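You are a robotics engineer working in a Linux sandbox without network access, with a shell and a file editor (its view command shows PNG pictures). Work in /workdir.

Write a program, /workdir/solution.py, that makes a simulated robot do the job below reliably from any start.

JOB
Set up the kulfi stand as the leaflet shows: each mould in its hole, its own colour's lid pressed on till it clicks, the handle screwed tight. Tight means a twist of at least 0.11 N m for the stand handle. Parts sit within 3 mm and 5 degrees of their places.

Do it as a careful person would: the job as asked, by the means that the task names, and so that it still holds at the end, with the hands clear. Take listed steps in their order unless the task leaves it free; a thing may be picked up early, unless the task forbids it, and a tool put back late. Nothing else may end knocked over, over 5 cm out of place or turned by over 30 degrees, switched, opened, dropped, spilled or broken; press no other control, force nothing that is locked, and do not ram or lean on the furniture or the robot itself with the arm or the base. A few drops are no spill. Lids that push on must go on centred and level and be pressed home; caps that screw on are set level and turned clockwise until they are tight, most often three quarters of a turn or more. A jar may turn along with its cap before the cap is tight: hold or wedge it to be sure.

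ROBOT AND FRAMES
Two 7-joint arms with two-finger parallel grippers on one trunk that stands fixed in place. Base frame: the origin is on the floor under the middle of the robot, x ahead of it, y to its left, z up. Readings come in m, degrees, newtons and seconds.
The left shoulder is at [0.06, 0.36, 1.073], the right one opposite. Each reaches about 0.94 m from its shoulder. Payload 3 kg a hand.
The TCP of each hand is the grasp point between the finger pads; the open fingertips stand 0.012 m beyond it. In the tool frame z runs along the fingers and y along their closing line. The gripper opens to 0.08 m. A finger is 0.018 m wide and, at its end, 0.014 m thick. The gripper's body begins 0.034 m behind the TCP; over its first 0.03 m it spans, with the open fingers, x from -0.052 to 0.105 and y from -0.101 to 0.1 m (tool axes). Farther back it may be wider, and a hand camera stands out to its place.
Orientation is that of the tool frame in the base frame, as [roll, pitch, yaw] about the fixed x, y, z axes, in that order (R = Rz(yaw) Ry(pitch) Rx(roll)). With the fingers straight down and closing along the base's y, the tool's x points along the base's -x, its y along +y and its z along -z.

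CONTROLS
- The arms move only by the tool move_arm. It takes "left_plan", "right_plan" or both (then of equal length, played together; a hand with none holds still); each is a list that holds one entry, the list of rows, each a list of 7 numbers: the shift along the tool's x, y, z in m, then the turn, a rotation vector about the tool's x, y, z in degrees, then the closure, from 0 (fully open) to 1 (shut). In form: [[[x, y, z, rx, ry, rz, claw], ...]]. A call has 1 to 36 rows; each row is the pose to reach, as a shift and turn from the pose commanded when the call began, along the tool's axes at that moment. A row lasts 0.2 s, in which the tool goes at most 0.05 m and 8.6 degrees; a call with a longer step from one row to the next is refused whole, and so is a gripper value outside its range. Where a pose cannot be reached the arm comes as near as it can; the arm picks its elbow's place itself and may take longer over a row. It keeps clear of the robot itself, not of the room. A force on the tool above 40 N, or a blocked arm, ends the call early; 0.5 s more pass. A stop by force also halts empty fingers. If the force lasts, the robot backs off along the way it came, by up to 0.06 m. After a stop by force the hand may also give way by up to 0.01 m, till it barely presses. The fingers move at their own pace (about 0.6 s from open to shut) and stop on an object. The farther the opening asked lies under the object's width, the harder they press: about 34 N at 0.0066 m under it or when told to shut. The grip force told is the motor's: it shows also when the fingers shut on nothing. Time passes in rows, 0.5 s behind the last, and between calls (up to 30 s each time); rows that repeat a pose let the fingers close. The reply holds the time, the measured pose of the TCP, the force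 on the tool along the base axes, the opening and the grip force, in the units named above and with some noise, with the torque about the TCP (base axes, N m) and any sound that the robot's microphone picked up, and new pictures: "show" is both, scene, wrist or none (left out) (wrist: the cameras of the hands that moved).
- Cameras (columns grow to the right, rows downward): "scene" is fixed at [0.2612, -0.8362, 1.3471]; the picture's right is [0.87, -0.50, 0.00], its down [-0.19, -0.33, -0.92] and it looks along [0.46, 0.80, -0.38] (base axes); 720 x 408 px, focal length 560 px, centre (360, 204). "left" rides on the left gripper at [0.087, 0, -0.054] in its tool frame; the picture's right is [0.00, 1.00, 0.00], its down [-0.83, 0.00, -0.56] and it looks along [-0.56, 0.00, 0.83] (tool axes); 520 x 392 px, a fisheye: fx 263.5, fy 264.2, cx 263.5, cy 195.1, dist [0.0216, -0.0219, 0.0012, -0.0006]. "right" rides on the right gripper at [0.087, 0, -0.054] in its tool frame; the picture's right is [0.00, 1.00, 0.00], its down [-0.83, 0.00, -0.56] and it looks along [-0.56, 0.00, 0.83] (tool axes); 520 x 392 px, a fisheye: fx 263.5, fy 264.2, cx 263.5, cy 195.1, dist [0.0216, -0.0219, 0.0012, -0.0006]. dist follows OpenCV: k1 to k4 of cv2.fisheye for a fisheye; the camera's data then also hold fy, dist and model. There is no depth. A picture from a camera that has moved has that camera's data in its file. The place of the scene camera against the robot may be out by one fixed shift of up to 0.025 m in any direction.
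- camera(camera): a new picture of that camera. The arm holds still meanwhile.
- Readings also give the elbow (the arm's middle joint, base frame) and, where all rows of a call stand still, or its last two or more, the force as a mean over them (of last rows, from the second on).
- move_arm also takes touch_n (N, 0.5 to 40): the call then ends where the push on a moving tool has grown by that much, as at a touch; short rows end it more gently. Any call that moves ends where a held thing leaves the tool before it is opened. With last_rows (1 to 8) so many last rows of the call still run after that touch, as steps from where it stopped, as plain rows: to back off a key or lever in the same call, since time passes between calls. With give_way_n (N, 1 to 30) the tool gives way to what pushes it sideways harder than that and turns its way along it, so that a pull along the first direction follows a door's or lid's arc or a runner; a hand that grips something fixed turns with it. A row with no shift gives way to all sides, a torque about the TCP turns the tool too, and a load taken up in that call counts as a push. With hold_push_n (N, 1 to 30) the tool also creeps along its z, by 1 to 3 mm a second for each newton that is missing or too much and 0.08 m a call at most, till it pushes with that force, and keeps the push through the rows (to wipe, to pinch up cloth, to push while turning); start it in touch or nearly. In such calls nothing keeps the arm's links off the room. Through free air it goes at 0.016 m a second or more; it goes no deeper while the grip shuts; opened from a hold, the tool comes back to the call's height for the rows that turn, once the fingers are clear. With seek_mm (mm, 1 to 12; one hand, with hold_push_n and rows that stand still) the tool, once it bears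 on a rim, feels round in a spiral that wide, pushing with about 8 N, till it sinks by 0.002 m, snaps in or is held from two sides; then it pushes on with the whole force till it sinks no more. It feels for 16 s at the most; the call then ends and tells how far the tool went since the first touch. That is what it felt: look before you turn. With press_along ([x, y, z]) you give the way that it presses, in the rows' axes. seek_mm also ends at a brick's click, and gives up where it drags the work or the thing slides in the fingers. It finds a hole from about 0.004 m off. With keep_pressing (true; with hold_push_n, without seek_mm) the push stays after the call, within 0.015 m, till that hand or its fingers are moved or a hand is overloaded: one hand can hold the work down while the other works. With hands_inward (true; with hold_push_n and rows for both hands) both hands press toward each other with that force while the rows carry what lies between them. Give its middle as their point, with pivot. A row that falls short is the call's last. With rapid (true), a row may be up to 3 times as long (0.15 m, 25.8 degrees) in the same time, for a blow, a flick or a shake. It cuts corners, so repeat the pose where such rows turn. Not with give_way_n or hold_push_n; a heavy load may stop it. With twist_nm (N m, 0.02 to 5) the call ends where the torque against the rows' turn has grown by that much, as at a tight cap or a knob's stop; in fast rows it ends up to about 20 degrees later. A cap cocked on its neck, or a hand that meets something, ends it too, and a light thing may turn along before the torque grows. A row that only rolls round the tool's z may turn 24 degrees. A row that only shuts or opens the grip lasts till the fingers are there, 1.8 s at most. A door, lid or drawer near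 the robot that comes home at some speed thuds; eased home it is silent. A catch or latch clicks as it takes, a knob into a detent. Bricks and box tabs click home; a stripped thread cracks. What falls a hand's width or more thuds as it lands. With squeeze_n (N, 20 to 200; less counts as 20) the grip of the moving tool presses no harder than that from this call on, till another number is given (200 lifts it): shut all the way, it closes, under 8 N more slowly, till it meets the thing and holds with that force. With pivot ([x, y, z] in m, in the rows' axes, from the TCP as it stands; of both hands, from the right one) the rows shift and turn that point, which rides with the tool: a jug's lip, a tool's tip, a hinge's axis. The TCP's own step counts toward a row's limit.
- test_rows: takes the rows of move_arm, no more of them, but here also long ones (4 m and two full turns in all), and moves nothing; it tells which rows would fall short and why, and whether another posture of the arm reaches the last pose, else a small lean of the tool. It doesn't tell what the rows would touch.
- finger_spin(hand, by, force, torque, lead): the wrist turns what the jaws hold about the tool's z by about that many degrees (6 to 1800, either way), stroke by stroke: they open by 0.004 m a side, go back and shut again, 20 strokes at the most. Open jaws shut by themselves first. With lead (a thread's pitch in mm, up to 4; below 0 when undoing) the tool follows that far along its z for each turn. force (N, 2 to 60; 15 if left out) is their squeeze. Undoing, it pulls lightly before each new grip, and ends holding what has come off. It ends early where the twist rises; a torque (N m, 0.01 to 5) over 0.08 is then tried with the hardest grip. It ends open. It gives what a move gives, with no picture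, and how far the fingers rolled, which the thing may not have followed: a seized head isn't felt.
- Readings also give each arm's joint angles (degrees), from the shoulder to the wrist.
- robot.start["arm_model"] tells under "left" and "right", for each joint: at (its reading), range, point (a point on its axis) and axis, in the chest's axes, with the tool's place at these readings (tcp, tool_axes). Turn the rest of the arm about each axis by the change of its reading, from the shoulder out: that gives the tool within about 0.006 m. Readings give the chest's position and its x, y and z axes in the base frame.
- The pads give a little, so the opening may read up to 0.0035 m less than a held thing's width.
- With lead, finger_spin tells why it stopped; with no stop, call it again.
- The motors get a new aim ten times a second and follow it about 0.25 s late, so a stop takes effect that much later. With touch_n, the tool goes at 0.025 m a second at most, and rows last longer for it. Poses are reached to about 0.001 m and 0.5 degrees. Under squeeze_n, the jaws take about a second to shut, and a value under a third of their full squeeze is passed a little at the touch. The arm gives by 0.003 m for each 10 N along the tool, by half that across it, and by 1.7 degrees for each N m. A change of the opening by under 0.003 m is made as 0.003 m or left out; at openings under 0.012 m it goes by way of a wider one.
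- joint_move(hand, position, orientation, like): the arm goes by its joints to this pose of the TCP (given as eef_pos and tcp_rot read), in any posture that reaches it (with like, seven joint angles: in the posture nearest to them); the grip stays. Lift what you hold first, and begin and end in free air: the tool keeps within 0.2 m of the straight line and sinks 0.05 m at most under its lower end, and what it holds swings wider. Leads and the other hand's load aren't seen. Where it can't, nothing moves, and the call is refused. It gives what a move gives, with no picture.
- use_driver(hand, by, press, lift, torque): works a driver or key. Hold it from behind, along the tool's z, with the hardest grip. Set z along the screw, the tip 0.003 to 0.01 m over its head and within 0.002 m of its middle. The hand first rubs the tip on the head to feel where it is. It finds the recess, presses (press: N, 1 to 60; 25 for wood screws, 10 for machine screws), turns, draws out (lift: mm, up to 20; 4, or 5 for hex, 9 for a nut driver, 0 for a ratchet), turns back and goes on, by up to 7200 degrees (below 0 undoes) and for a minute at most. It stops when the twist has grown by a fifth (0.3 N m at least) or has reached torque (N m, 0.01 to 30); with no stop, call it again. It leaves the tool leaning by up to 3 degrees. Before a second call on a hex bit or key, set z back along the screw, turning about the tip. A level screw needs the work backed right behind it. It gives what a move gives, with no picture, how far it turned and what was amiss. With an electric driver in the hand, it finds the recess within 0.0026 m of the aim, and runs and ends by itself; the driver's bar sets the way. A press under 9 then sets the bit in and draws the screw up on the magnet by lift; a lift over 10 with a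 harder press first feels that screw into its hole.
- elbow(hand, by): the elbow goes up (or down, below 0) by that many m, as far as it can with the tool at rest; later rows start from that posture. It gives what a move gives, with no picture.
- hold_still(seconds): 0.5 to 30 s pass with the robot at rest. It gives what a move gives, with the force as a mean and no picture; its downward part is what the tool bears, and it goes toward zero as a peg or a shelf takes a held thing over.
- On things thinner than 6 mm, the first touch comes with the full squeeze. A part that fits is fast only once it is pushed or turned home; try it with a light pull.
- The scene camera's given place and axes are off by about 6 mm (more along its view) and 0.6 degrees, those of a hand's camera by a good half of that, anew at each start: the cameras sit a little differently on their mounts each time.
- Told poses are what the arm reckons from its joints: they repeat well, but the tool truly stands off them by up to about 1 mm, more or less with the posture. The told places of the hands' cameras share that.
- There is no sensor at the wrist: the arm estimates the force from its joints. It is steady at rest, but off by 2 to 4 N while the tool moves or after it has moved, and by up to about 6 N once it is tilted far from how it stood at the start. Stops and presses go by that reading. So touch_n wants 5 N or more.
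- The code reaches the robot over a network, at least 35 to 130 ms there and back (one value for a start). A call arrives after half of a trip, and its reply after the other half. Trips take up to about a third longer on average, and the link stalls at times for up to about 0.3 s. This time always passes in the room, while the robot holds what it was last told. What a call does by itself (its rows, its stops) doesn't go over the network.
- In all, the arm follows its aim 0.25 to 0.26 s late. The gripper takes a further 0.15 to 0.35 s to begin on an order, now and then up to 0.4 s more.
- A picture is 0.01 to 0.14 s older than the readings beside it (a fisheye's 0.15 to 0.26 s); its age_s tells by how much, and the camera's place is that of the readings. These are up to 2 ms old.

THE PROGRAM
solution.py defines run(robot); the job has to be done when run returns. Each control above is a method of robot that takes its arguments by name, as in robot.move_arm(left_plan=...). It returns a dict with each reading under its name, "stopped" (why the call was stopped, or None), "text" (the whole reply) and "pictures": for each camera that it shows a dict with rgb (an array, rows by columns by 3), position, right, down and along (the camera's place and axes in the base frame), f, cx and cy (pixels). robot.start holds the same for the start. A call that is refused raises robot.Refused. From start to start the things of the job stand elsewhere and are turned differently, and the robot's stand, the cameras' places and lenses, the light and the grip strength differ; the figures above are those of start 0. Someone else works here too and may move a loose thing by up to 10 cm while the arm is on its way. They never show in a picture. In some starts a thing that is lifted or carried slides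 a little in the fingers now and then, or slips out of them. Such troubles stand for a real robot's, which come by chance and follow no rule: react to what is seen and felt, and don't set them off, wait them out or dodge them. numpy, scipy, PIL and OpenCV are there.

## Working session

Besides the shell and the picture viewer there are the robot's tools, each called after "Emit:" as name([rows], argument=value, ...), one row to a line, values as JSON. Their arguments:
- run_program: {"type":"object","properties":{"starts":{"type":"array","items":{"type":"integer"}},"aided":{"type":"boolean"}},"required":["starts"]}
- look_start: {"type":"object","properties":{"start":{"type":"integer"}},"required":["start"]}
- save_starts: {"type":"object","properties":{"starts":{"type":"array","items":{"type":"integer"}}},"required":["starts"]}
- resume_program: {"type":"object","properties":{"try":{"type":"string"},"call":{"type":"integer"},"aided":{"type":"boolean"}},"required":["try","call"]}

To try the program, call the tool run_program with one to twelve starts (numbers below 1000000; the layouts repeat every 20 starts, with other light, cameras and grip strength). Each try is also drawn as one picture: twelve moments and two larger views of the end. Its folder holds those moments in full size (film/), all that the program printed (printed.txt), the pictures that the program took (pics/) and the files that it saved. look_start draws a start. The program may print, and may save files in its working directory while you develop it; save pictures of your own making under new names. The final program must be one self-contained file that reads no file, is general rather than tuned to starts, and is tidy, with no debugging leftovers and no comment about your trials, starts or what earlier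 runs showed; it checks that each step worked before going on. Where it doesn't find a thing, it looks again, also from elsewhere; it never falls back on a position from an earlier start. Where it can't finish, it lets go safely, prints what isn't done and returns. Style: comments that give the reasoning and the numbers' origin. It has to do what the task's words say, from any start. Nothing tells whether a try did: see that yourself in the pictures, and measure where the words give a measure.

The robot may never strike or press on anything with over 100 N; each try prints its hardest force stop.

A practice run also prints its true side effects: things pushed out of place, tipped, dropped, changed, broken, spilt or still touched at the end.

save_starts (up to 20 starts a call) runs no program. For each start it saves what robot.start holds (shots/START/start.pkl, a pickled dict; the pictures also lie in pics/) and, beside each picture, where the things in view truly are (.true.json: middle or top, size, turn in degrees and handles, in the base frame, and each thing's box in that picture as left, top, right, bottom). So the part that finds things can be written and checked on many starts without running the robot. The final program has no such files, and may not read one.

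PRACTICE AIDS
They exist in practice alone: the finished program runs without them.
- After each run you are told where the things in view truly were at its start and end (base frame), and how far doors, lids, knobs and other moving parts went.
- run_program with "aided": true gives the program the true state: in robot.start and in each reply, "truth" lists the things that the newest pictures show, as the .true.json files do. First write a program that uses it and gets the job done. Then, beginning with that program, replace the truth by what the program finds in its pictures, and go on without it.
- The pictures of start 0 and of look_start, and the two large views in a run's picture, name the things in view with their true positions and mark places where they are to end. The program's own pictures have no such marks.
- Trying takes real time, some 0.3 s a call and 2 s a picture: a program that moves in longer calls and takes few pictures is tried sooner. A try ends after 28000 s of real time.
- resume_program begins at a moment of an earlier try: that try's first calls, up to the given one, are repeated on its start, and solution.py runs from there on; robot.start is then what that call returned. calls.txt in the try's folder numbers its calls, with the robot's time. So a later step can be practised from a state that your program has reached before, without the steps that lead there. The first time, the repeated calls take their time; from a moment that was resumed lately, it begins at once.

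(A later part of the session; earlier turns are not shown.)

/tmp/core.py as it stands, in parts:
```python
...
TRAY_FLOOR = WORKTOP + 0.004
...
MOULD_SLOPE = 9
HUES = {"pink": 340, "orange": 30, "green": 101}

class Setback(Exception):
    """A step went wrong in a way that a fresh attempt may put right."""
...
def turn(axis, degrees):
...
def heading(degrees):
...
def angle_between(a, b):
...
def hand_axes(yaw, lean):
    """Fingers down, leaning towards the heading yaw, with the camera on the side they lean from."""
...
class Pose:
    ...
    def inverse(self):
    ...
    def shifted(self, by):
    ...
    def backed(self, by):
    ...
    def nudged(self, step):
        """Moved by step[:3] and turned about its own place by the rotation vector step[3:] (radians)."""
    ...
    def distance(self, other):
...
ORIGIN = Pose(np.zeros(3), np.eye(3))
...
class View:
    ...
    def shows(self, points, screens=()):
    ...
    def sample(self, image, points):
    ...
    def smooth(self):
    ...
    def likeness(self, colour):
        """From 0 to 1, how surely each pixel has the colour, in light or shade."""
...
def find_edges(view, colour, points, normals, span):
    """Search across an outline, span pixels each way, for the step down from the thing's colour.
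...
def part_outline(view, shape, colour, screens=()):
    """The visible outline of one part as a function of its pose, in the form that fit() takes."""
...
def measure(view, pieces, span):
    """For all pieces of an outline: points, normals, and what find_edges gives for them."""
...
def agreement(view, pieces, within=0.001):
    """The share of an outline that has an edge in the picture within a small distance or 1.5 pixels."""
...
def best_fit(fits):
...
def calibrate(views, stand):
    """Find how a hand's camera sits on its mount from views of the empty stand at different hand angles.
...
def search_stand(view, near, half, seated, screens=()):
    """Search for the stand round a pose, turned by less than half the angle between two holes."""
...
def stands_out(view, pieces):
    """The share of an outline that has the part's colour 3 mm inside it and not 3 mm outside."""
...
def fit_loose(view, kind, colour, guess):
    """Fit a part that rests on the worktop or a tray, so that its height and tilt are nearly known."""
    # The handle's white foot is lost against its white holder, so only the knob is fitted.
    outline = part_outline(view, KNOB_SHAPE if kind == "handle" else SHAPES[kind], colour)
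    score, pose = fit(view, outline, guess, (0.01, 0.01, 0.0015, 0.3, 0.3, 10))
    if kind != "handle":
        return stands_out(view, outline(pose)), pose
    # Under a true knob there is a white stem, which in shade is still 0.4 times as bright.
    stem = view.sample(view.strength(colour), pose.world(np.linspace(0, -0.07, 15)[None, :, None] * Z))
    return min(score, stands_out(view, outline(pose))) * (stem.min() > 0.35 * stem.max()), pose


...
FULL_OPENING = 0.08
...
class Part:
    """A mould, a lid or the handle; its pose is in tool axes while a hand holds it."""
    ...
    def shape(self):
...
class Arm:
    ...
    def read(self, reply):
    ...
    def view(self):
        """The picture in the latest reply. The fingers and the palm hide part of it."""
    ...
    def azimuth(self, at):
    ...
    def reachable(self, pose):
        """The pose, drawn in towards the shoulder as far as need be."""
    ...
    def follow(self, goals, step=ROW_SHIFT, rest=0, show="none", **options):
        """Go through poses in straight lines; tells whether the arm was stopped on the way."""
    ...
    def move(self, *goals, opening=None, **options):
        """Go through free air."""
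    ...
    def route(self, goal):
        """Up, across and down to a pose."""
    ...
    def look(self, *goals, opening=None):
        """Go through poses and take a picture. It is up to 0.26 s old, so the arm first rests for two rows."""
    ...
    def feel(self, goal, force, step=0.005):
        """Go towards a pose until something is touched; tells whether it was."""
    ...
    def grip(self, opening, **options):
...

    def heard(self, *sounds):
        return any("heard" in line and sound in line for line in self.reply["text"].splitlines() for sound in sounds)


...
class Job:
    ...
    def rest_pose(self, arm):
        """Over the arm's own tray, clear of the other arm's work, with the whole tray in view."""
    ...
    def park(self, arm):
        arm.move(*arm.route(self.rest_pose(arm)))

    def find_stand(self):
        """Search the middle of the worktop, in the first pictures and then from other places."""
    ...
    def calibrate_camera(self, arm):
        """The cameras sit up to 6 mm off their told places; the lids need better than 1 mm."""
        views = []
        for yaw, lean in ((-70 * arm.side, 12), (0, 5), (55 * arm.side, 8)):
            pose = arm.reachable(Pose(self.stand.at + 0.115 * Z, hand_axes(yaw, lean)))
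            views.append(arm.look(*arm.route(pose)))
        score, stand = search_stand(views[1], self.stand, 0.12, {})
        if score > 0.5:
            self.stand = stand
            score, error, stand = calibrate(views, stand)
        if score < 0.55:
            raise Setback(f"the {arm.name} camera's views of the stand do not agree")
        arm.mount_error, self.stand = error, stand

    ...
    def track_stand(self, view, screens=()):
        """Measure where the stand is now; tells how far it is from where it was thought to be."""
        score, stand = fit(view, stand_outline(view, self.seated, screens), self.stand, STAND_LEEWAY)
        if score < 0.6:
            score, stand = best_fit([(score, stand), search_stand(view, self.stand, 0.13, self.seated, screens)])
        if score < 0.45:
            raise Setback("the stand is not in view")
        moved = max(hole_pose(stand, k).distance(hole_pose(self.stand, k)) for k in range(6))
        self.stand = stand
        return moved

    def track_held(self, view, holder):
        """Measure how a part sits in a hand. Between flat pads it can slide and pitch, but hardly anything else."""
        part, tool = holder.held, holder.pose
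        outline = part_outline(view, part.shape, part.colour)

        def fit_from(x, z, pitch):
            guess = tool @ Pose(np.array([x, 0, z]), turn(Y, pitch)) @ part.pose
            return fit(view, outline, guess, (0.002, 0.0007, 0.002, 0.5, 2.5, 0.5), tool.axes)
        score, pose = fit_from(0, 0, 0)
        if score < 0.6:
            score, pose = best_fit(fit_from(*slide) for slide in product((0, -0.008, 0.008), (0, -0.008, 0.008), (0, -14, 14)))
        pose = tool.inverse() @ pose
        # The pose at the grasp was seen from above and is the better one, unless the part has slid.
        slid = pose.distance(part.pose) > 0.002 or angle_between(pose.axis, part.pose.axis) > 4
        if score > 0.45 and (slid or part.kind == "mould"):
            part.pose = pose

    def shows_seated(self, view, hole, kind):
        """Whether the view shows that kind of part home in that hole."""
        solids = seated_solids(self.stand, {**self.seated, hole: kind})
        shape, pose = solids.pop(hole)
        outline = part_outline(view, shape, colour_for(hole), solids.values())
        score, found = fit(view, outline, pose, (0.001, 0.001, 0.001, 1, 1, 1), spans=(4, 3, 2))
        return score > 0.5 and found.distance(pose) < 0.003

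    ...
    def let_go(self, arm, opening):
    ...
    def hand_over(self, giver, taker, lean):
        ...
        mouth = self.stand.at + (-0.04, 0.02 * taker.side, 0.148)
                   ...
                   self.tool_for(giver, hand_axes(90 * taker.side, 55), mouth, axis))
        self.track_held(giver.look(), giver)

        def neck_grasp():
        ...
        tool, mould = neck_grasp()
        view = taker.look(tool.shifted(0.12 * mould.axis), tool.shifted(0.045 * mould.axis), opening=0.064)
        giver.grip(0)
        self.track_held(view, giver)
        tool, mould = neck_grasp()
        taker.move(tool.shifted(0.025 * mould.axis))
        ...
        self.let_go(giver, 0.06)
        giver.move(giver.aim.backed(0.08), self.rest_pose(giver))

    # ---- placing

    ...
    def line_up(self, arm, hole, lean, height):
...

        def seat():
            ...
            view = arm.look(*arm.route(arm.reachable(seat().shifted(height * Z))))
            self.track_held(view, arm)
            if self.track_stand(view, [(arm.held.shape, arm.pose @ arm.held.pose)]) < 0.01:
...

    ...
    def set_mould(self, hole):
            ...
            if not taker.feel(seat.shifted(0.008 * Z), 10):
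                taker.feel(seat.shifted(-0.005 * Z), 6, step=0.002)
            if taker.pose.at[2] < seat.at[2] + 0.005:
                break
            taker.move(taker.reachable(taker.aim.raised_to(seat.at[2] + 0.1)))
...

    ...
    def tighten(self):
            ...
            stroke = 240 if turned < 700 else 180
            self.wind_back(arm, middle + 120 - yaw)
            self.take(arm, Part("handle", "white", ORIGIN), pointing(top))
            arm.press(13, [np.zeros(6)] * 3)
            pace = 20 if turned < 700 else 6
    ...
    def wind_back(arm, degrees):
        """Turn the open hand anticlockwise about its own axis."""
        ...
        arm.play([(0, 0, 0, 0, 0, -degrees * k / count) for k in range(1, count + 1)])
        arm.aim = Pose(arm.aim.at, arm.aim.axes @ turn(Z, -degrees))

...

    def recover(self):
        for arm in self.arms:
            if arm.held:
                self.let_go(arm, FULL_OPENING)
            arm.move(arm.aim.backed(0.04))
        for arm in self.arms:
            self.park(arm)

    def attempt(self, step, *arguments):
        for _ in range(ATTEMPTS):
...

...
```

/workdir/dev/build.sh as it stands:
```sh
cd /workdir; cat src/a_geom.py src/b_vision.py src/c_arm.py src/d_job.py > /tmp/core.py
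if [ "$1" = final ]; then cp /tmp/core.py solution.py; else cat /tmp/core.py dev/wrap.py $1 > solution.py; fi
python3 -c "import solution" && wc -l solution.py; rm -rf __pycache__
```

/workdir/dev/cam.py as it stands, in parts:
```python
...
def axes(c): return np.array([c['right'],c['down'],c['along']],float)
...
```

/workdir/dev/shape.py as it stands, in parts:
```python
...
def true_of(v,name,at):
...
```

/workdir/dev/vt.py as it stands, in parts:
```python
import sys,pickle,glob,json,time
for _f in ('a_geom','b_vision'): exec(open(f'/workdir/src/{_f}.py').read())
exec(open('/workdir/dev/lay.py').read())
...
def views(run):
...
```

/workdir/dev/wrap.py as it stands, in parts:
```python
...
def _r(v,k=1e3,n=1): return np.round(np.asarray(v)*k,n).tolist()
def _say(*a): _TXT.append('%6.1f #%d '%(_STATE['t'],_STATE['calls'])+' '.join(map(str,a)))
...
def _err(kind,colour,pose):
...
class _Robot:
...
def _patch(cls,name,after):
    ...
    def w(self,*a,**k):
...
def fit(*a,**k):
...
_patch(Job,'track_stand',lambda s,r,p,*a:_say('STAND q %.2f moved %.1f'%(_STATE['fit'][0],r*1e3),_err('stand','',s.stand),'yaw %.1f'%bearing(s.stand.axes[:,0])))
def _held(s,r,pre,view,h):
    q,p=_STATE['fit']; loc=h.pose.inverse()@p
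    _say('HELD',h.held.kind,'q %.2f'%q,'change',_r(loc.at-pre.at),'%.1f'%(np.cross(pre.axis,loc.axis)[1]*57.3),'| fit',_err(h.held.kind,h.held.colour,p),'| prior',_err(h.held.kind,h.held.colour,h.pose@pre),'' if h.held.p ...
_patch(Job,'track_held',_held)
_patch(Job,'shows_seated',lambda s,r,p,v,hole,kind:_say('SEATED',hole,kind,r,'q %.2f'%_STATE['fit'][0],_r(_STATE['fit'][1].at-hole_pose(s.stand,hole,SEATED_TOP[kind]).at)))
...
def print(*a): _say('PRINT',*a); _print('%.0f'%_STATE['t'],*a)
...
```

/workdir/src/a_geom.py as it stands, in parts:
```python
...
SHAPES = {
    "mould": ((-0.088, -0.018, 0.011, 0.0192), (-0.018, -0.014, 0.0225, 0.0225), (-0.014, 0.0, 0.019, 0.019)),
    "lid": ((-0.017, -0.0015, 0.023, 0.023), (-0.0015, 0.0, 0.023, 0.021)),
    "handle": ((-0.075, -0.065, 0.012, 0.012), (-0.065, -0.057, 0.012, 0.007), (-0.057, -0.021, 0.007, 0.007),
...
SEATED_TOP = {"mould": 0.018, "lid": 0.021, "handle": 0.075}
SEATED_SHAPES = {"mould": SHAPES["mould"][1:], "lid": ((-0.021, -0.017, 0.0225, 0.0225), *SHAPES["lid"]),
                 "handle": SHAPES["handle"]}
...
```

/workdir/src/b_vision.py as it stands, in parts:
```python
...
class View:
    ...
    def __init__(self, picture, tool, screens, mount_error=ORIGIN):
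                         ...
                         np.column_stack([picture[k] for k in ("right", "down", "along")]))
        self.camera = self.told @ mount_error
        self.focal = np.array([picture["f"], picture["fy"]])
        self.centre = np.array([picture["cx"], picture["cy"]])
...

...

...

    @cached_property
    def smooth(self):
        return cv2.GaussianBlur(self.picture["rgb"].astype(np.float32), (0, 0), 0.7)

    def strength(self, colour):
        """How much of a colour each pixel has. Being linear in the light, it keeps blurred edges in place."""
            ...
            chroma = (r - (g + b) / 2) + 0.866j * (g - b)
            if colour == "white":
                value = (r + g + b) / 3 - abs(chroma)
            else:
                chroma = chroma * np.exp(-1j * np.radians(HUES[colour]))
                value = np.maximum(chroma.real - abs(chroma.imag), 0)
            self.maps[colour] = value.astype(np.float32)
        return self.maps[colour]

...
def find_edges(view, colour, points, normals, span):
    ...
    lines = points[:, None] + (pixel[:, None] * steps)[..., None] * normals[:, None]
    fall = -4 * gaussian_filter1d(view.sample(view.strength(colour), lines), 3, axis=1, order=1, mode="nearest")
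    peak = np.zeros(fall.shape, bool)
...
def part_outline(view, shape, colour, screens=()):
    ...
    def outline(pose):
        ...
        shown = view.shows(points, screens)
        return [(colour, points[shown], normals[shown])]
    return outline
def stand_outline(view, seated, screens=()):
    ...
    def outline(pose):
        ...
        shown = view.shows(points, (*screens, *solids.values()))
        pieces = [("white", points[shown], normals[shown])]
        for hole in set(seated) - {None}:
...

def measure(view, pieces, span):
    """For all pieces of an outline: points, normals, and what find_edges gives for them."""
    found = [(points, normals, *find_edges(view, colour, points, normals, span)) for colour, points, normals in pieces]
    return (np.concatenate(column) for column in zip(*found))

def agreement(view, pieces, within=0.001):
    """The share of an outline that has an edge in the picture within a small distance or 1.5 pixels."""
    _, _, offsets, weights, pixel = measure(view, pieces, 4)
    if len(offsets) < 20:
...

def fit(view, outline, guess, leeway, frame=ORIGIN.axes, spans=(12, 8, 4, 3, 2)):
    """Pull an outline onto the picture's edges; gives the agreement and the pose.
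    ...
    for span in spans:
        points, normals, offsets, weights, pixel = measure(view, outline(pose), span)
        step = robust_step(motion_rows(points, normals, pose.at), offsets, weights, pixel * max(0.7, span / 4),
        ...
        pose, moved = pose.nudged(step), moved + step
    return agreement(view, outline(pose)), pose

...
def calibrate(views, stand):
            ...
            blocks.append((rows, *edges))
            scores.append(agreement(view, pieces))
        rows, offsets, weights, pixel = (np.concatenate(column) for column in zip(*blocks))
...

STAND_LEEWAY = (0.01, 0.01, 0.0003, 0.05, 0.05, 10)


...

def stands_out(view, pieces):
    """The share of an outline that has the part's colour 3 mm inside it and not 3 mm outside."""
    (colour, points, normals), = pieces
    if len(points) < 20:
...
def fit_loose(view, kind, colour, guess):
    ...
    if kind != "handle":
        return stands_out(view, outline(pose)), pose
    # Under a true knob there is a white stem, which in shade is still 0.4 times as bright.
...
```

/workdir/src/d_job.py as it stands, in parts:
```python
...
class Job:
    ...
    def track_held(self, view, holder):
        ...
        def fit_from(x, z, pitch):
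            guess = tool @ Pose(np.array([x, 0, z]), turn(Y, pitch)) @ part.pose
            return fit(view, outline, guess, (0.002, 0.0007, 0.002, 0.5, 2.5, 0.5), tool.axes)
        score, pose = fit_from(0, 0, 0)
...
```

View /workdir/v/a.png

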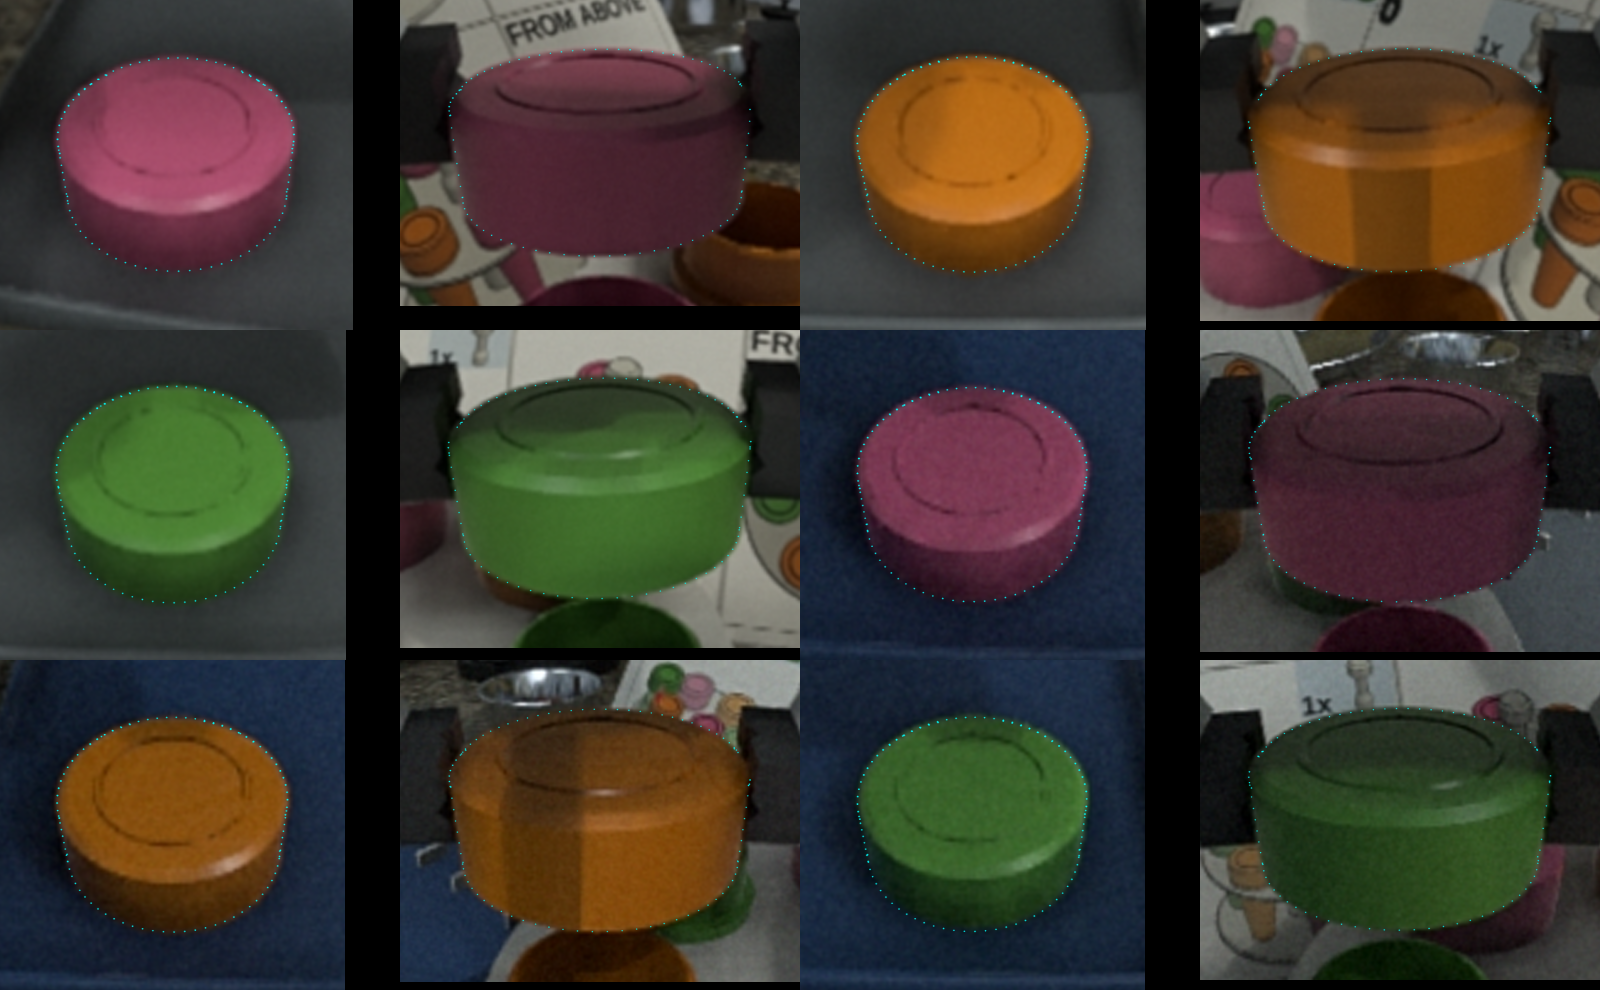

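```bash
cd /workdir && cp -r src /tmp/src_v1 && python3 - <<'EOF'
import re
def sub(f,a,b,n=1):
    s=open(f).read(); assert s.count(a)>=1,(f,a); 
    if n: assert s.count(a)==n,(f,a,s.count(a))
    open(f,'w').write(s.replace(a,b))
A,B,C,D=('src/'+x+'.py' for x in('a_geom','b_vision','c_arm','d_job'))
sub(A,'((-0.088, -0.018, 0.011, 0.0192), (-0.018, -0.014, 0.0225, 0.0225), (-0.014, 0.0, 0.019, 0.019))','((-0.087, -0.018, 0.0104, 0.019), (-0.018, -0.013, 0.0221, 0.0221), (-0.013, 0.0, 0.0189, 0.0189))')
sub(A,'((-0.017, -0.0015, 0.023, 0.023), (-0.0015, 0.0, 0.023, 0.021))','((-0.0172, -0.0014, 0.0231, 0.0231), (-0.0014, 0.0, 0.0231, 0.0218))')
sub(A,'(-0.021, -0.017, 0.0225, 0.0225)','(-0.021, -0.017, 0.0221, 0.0221)')
# pieces carry their view
sub(B,'return [(colour, points[shown], normals[shown])]','return [(view, colour, points[shown], normals[shown])]')
sub(B,'pieces = [("white", points[shown], normals[shown])]','pieces = [(view, "white", points[shown], normals[shown])]')
sub(B,'''def measure(view, pieces, span):''','''def measure(pieces, span):''')
sub(B,'''    found = [(points, normals, *find_edges(view, colour, points, normals, span)) for colour, points, normals in pieces]''','''    found = [(*piece[2:], *find_edges(*piece, span)) for piece in pieces]''')
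sub(B,'def agreement(view, pieces,','def agreement(pieces,')
sub(B,'measure(view, pieces, 4)','measure(pieces, 4)')
sub(B,'def fit(view, outline, guess','def fit(outline, guess')
sub(B,'measure(view, outline(pose), span)','measure(outline(pose), span)')
sub(B,'agreement(view, outline(pose))','agreement(outline(pose))')
sub(B,'measure(view, pieces, span)','measure(pieces, span)')
sub(B,'agreement(view, pieces)','agreement(pieces)')
sub(B,'''def stands_out(view, pieces):''','def stands_out(pieces):')
sub(B,'(colour, points, normals), = pieces','(view, colour, points, normals), = pieces')
sub(B,'stands_out(view, outline(pose))','stands_out(outline(pose))',2)
sub(B,'fit(view, outline,','fit(outline,',0)
sub(B,'''STAND_LEEWAY = (0.01, 0.01, 0.0003, 0.05, 0.05, 10)
''','''# The stand only slides and turns, but a camera that is not yet calibrated also sees it higher or lower.
STAND_LEEWAY = (0.01, 0.01, 0.0003, 0.05, 0.05, 10)
UNCALIBRATED_LEEWAY = (0.01, 0.01, 0.004, 0.4, 0.4, 10)
''')
sub(B,'''    return best_fit(fit(outline, poses[k].shifted(at + 0 * Z), STAND_LEEWAY)
''','''    leeway = STAND_LEEWAY if view.calibrated else UNCALIBRATED_LEEWAY
    return best_fit(fit(outline, poses[k].shifted(at), leeway)
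''')
sub(B,'''        self.camera = self.told @ mount_error
''','''        self.camera, self.calibrated = self.told @ mount_error, mount_error is not ORIGIN
''')
sub(B,'''    fall = -4 * gaussian_filter1d(view.sample(view.strength(colour), lines), 3, axis=1, order=1, mode="nearest")''',
'''    # A wide search would catch on shadows, which the likeness hardly shows.
    image = 60 * view.likeness(colour) if span > 14 else view.strength(colour)
    fall = -4 * gaussian_filter1d(view.sample(image, lines), 3, axis=1, order=1, mode="nearest")''')
sub(B,'''        if colour == "white":
            return np.clip(self.strength(colour) / 140, 0, 1)
        # The granite is a dull orange, so the orange parts (saturation over 0.6) get a higher bar.
        least = 0.40 if colour == "orange" else 0.15
        return np.clip((self.strength(colour) / (self.smooth.max(-1) + 15) - least) / 0.12, 0, 1)
''','''        if colour == "white":
            return np.clip(self.strength(colour) / 140, 0, 1)
        # The granite is a dull orange, so the orange parts (saturation over 0.6) get a higher bar.
        least = 0.40 if colour == "orange" else 0.15
        return np.clip((self.strength(colour) / self.brightness - least) / 0.12, 0, 1)
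''')
sub(B,'''    def strength(self, colour):''','''    @cached_property
    def brightness(self):
        return self.smooth.max(-1) + 15

    def strength(self, colour):''')
s=open(B).read()
s+='''

def fit_held(views, tool, part):
    """Find how a part sits in a hand; gives the agreement and its pose in tool axes.

    Between flat pads it can slide and pitch, and rock a little; it turns about the TCP as it does.
    """
    outlines = [part_outline(view, part.shape, part.colour) for view in views]
    rock = 4 if part.kind == "mould" else 1

    def outline(pose):
        return [piece for one in outlines for piece in one(pose @ part.pose)]

    def fit_from(x, z, pitch, spans):
        guess = tool @ Pose(np.array([x, 0, z]), turn(Y, pitch))
        return fit(outline, guess, (0.004, 0.001, 0.004, rock, 6, rock), tool.axes, spans)
    score, pose = fit_from(0, 0, 0, (12, 8, 4, 3, 2))
    if score < 0.8:
        slides = product((0, -0.009, 0.009), (0, 0.009), (0, -18, 18))
        score, pose = best_fit([(score, pose), *(fit_from(*slide, (28, 18, 12, 8, 4, 3, 2)) for slide in slides)])
    return score, tool.inverse() @ pose @ part.pose
'''
open(B,'w').write(s)
EOF
cat > /tmp/t5.py <<'EOF'
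exec(open('/workdir/dev/shape.py').read())
rng=np.random.default_rng(0)
NM={'mould':'%s kulfi mould','lid':'%s mould lid'}
for run in ('010_start0','010_start16'):
  V=views(run)
  for k,v in enumerate(V):
    if not v.held: continue
    kind,col,loc,tool=list(v.held.values())[0]
    if 'hand_over' in v.who:
        if v.d['hand'] not in v.held: continue
        vs=[v,V[k+1]]
    else: vs=[v]
    half={'mould':.044,'lid':.0085,'handle':.0375}[kind]
    t=true_of(v,NM[kind]%col if kind in NM else 'stand handle',(tool@loc).at)
    t0=time.time(); q,p=fit_held(vs,tool,Part(kind,col,loc)); dt=time.time()-t0; w=tool@p
    res=[]
    for _ in range(4):
        g=ORIGIN.nudged(np.r_[rng.uniform(-1,1,3)*(.008,0,.008),np.radians(rng.uniform(-1,1,3)*((5,20,5) if kind=='mould' else (0,20,0)))])@p
        q2,p2=fit_held(vs,tool,Part(kind,col,g)); res.append('%.2f/%.1f/%.0f'%(q2,p2.distance(p)*1e3,angle_between(p2.axis,p.axis)))
    print(run[-2:],k,kind,col,len(vs),'q %.2f %.1fs'%(q,dt),(w.backed(half).at-t['centre'])*1e3,'tilt %.1f/%s'%(angle_between(w.axis,Z),t['tilt']),*res)
EOF
python3 /tmp/t5.py
```

```text
t0 11 mould pink 2 q 0.70 0.6s [-0.22  0.69 -0.83] tilt 33.0/36 0.68/1.5/6 0.68/1.8/6 0.67/1.6/6 0.72/1.8/7
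t0 13 mould pink 1 q 0.89 0.3s [ 2.01 -1.56 -2.9 ] tilt 16.0/13 0.89/0.5/1 0.86/4.4/1 0.91/0.5/1 0.82/4.6/3
t0 14 mould pink 1 q 0.94 0.3s [ 0.01 -1.4  -0.46] tilt 26.1/25 0.92/1.8/2 0.92/0.3/0 0.91/0.7/1 0.91/0.8/1
16 11 mould pink 2 q 0.82 0.0s [-0.32 -1.69  0.02] tilt 35.3/36 0.82/0.1/0 0.82/0.1/0 0.81/0.2/0 0.84/0.6/1
16 13 mould pink 1 q 0.87 0.0s [ 0.91 -0.19 -0.3 ] tilt 14.5/14 0.83/6.3/3 0.90/0.2/0 0.84/6.5/4 0.86/7.2/4
16 16 mould orange 2 q 0.94 0.0s [-0.2  -1.09  0.21] tilt 35.3/36 0.94/0.1/0 0.93/0.1/0 0.93/0.1/0 0.94/0.1/0
16 18 mould orange 1 q 1.00 0.0s [ 0.25 -0.55  0.16] tilt 2.2/0 1.00/0.1/0 1.00/0.3/0 0.85/1.8/0 1.00/0.1/0
16 21 mould green 2 q 0.81 0.6s [-0.2  -0.65  0.33] tilt 36.1/36 0.80/0.9/0 0.80/0.1/0 0.80/0.1/0 0.79/0.1/0
16 23 mould green 1 q 0.95 0.0s [ 0.95 -0.47 -0.09] tilt 3.0/2 0.98/0.7/1 0.95/0.1/0 0.98/0.8/1 0.95/0.3/0
16 26 mould pink 2 q 0.91 0.0s [-0.31 -1.87  0.51] tilt 35.5/36 0.91/0.2/0 0.91/0.1/0 0.91/0.0/0 0.90/0.1/0
16 28 mould pink 1 q 0.95 0.0s [ 1.06 -2.63 -1.85] tilt 0.6/1 0.96/0.5/1 0.92/0.4/0 0.96/0.6/1 0.95/0.2/0
16 31 mould orange 2 q 0.96 0.0s [-0.26 -1.36  0.17] tilt 35.4/36 0.96/0.1/0 0.97/0.1/0 0.97/0.1/0 0.96/0.1/0
16 33 mould orange 1 q 0.90 0.0s [ 0.34 -1.4  -0.87] tilt 7.0/6 0.90/0.3/0 0.91/0.8/1 0.90/0.4/0 0.90/0.2/0
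16 36 mould green 2 q 0.84 0.0s [-0.19 -2.09 -0.1 ] tilt 35.7/36 0.87/0.3/0 0.90/0.3/1 0.87/0.2/0 0.87/0.3/0
16 38 mould green 1 q 0.80 0.0s [ 1.29 -2.41 -2.01] tilt 3.4/3 0.82/0.4/0 0.81/0.1/0 0.81/0.6/0 0.79/0.5/0
16 43 lid pink 1 q 0.83 0.3s [-1.64  0.65  1.94] tilt 0.9/0 0.83/1.9/2 0.82/2.2/2 0.80/1.6/1 0.84/0.5/0
16 46 lid orange 1 q 0.95 0.0s [-0.47 -1.75  1.58] tilt 0.2/0 0.95/0.5/2 0.95/0.0/0 0.95/0.0/0 0.95/0.1/0
16 49 lid green 1 q 0.90 0.0s [-0.39 -0.88  1.31] tilt 0.4/0 0.91/0.2/0 0.91/0.2/0 0.91/0.1/0 0.90/0.2/0
16 52 lid pink 1 q 0.89 0.0s [-0.29 -1.71 -0.43] tilt 0.8/0 0.89/0.0/0 0.90/0.1/0 0.89/0.1/0 0.89/0.1/0
16 55 lid orange 1 q 0.97 0.0s [-0.33 -0.53 -0.94] tilt 0.8/0 0.97/0.2/0 0.95/0.2/0 0.95/0.1/0 0.97/0.2/0
16 58 lid green 1 q 0.70 0.3s [ 0.06 -1.23 -0.49] tilt 0.3/1 0.71/0.0/0 0.72/0.2/0 0.72/0.3/0 0.72/0.3/0
16 61 handle white 1 q 0.74 0.4s [ 1.61 -0.76  2.09] tilt 1.2/0 0.77/1.6/1 0.75/6.8/8 0.73/7.7/8 0.78/0.4/0
```

```bash
cd /workdir && cat > /tmp/ed.py <<'EOF'
def sub(f,a,b,n=1):
    s=open(f).read(); assert s.count(a)>=1,(f,a)
    if n: assert s.count(a)==n,(f,a,s.count(a))
    open(f,'w').write(s.replace(a,b))
def between(f,a,b,new):
    s=open(f).read(); i=s.index(a); j=s.index(b,i) if b else len(s); open(f,'w').write(s[:i]+new+s[j:])
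A,B,C,D=('/workdir/src/'+x+'.py' for x in('a_geom','b_vision','c_arm','d_job'))
W='/workdir/dev/wrap.py'
EOF
python3 - <<'EOF'
exec(open('/tmp/ed.py').read())
between(B,'    def fit_from(x, z, pitch, spans):',None,'''    leeway = (0.004, 0.001, 0.004, rock, 6, rock)
    score, pose = fit(outline, tool, leeway, tool.axes)
    slides = [Pose(np.array([x, 0, z]), turn(Y, pitch))
              for x, z, pitch in product((0, -0.009, 0.009), (0, 0.009), (0, -18, 18))]
    slid = best_fit(fit(outline, tool @ slide, leeway, tool.axes, (28, 18, 12, 8, 4, 3, 2)) for slide in slides)
    # Starting afresh from the better fit frees it from the pull of its first guess.
    score, pose = fit(outline, slid[1] if slid[0] > score + 0.04 else pose, leeway, tool.axes, (6, 4, 3, 2))
    return score, tool.inverse() @ pose @ part.pose
''')
sub(B,'''    rock = 4 if part.kind == "mould" else 1

    def outline(pose):
        return [piece for one in outlines for piece in one(pose @ part.pose)]

''','''    rock = 4 if part.kind == "mould" else 1

    def outline(pose):
        return [piece for one in outlines for piece in one(pose @ part.pose)]
''')
between(B,'    score, pose = fit(outline, guess, (0.01, 0.01, 0.0015, 0.3, 0.3, 10))','    if kind != "handle":','''    score, pose = fit(outline, guess, (0.01, 0.01, 0.0015, 0.3, 0.3, 10))
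    # A height that is known tells the distance better than the part's apparent size does.
    over_tray = pose.at[2] - TRAY_FLOOR - LYING_TOP[kind]
    if abs(over_tray) < 0.0025:
        sight = (pose.at - view.eye) / (pose.at - view.eye)[2]
        score, pose = fit(outline, pose.shifted(-over_tray * sight), (0.01, 0.01, 0.0003, 0.3, 0.3, 10), spans=(4, 3, 2))
''')
sub(A,'''HUES = {''','''# How high the middle of each part's top face is over the tray's floor as the part waits to be picked.
LYING_TOP = {"mould": 0.0245, "lid": 0.0175, "handle": 0.0755}
HUES = {''')
sub(D,'fit(view, stand_outline','fit(stand_outline')
sub(D,'fit(view, outline, pose, (0.001','fit(outline, pose, (0.001')
between(D,'        score, stand = search_stand(views[1], self.stand, 0.12, {})','        arm.mount_error, self.stand = error, stand','''        score, error, stand = calibrate(views, self.stand)
        if score < 0.6:
            seen, found = search_stand(views[1], self.stand, 0.12, {})
            if seen > 0.4:
                self.stand = found
                score, error, stand = calibrate(views, found)
        if score < 0.55 or np.linalg.norm(error.at) > 0.016:
            raise Setback(f"the {arm.name} camera's views of the stand do not agree")
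''')
between(D,'    def track_held(self, view, holder):','    def shows_seated','''    def track_held(self, views, holder):
        part = holder.held
        score, pose = fit_held(views, holder.pose, part)
        # The pose at the grasp was seen from above and is the better one, unless the part has slid.
        slid = pose.distance(part.pose) > 0.002 or angle_between(pose.axis, part.pose.axis) > 4
        if score > 0.55 and (slid or part.kind == "mould"):
            part.pose = pose

''')
sub(D,'self.track_held(view, arm)','self.track_held([view], arm)')
sub(D,'''        self.track_held(giver.look(), giver)
''','')
sub(D,'''        giver.grip(0)
        self.track_held(view, giver)
''','''        self.track_held([view, giver.look()], giver)
''')
sub(D,'''        arm.move(*arm.route(self.rest_pose(arm)))

''','''        if arm.aim.distance(self.rest_pose(arm)) > 0.02:
            arm.move(*arm.route(self.rest_pose(arm)))
        arm.raise_elbow()

''')
sub(D,'''        giver.move(giver.aim.backed(0.08), self.rest_pose(giver))
''','''        giver.move(giver.aim.backed(0.08), self.rest_pose(giver))
        giver.raise_elbow()
''')
sub(C,'''    def heard(self''','''    def raise_elbow(self):
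        """Turning the hand far makes the elbow swing out to the side, where it could meet the room."""
        elbow = np.array(self.reply[f"{self.name}_elbow"])
        if abs((elbow - self.shoulder) @ np.cross(Z, heading(self.azimuth(self.pose.at)))) > 0.12:
            self.read(self.robot.elbow(hand=self.name, by=0.3))

    def heard(self''')
sub(D,'''            self.wind_back(arm, middle + 120 - yaw)
''','''            self.wind_back(arm, middle + 120 - yaw)
            arm.move(Pose(grasp.at, hand_axes(middle + 120, 0)))
''')
sub(D,'''        arm.aim = Pose(arm.aim.at, arm.aim.axes @ turn(Z, -degrees))''','''        arm.aim = arm.pose''')
sub(D,'''            if taker.pose.at[2] < seat.at[2] + 0.005:
                break''','''            if abs(taker.pose.at[2] - seat.at[2]) < 0.0045:
                break''')
sub(D,'taker.feel(seat.shifted(-0.005 * Z), 6, step=0.002)','taker.feel(seat.shifted(-0.007 * Z), 6, step=0.002)')
between(D,'    def recover(self):','    def attempt','''    def recover(self):
        for arm in self.arms:
            if arm.held:
                self.let_go(arm, FULL_OPENING)
            arm.follow([arm.reachable(arm.aim.backed(0.04))])
        for arm in self.arms:
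            arm.follow(arm.route(self.rest_pose(arm)))

''')
# logging
between(W,'def _held(s,r,pre,view,h):','_patch(Job,\'track_held\'','''_fit_held=fit_held
def fit_held(*a):
    r=_fit_held(*a); _STATE['held']=r; return r
def _held(s,r,pre,view,h):
    q,loc=_STATE['held']
    _say('HELD',h.held.kind,'q %.2f'%q,'change',_r(loc.at-pre.at),_r(np.cross(pre.axis,loc.axis),57.3),'| fit',_err(h.held.kind,h.held.colour,h.pose@loc),'| prior',_err(h.held.kind,h.held.colour,h.pose@pre),'' if h.held.pose is not pre else 'kept')
''')
sub(W,"*extra)","*[e[:150] for e in extra])")
EOF
sh dev/build.sh; python3 /tmp/t5.py | cut -c1-140 | head -8
```

```text
1261 solution.py
t0 11 mould pink 2 q 0.66 0.6s [-0.48 -1.96  0.31] tilt 38.3/36 0.67/0.0/0 0.66/0.0/0 0.68/0.0/0 0.67/0.0/0
t0 13 mould pink 1 q 0.86 0.3s [ 1.59 -1.5  -2.17] tilt 16.0/13 0.87/0.1/0 0.87/0.1/0 0.87/0.2/0 0.87/0.2/0
t0 14 mould pink 1 q 0.92 0.3s [-0.   -1.44 -0.26] tilt 26.9/25 0.91/0.2/0 0.91/0.2/0 0.91/0.2/0 0.91/0.2/0
16 11 mould pink 2 q 0.81 0.5s [-0.3  -1.7   0.03] tilt 35.2/36 0.82/0.1/0 0.81/0.1/0 0.82/0.1/0 0.83/0.1/0
16 13 mould pink 1 q 0.89 0.3s [ 0.84 -0.23 -0.2 ] tilt 15.2/14 0.83/5.8/3 0.92/0.3/0 0.91/0.0/0 0.84/6.0/3
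16 16 mould orange 2 q 0.94 0.5s [-0.2  -1.08  0.2 ] tilt 35.3/36 0.94/0.0/0 0.94/0.1/0 0.93/0.0/0 0.93/0.0/0
16 18 mould orange 1 q 1.00 0.3s [ 0.28 -0.5   0.17] tilt 2.4/0 1.00/0.1/0 1.00/0.1/0 1.00/0.1/0 1.00/0.1/0
16 21 mould green 2 q 0.78 0.5s [-0.21 -0.97  0.32] tilt 35.6/36 0.79/0.1/0 0.79/0.0/0 0.79/0.0/0 0.77/0.0/0
```

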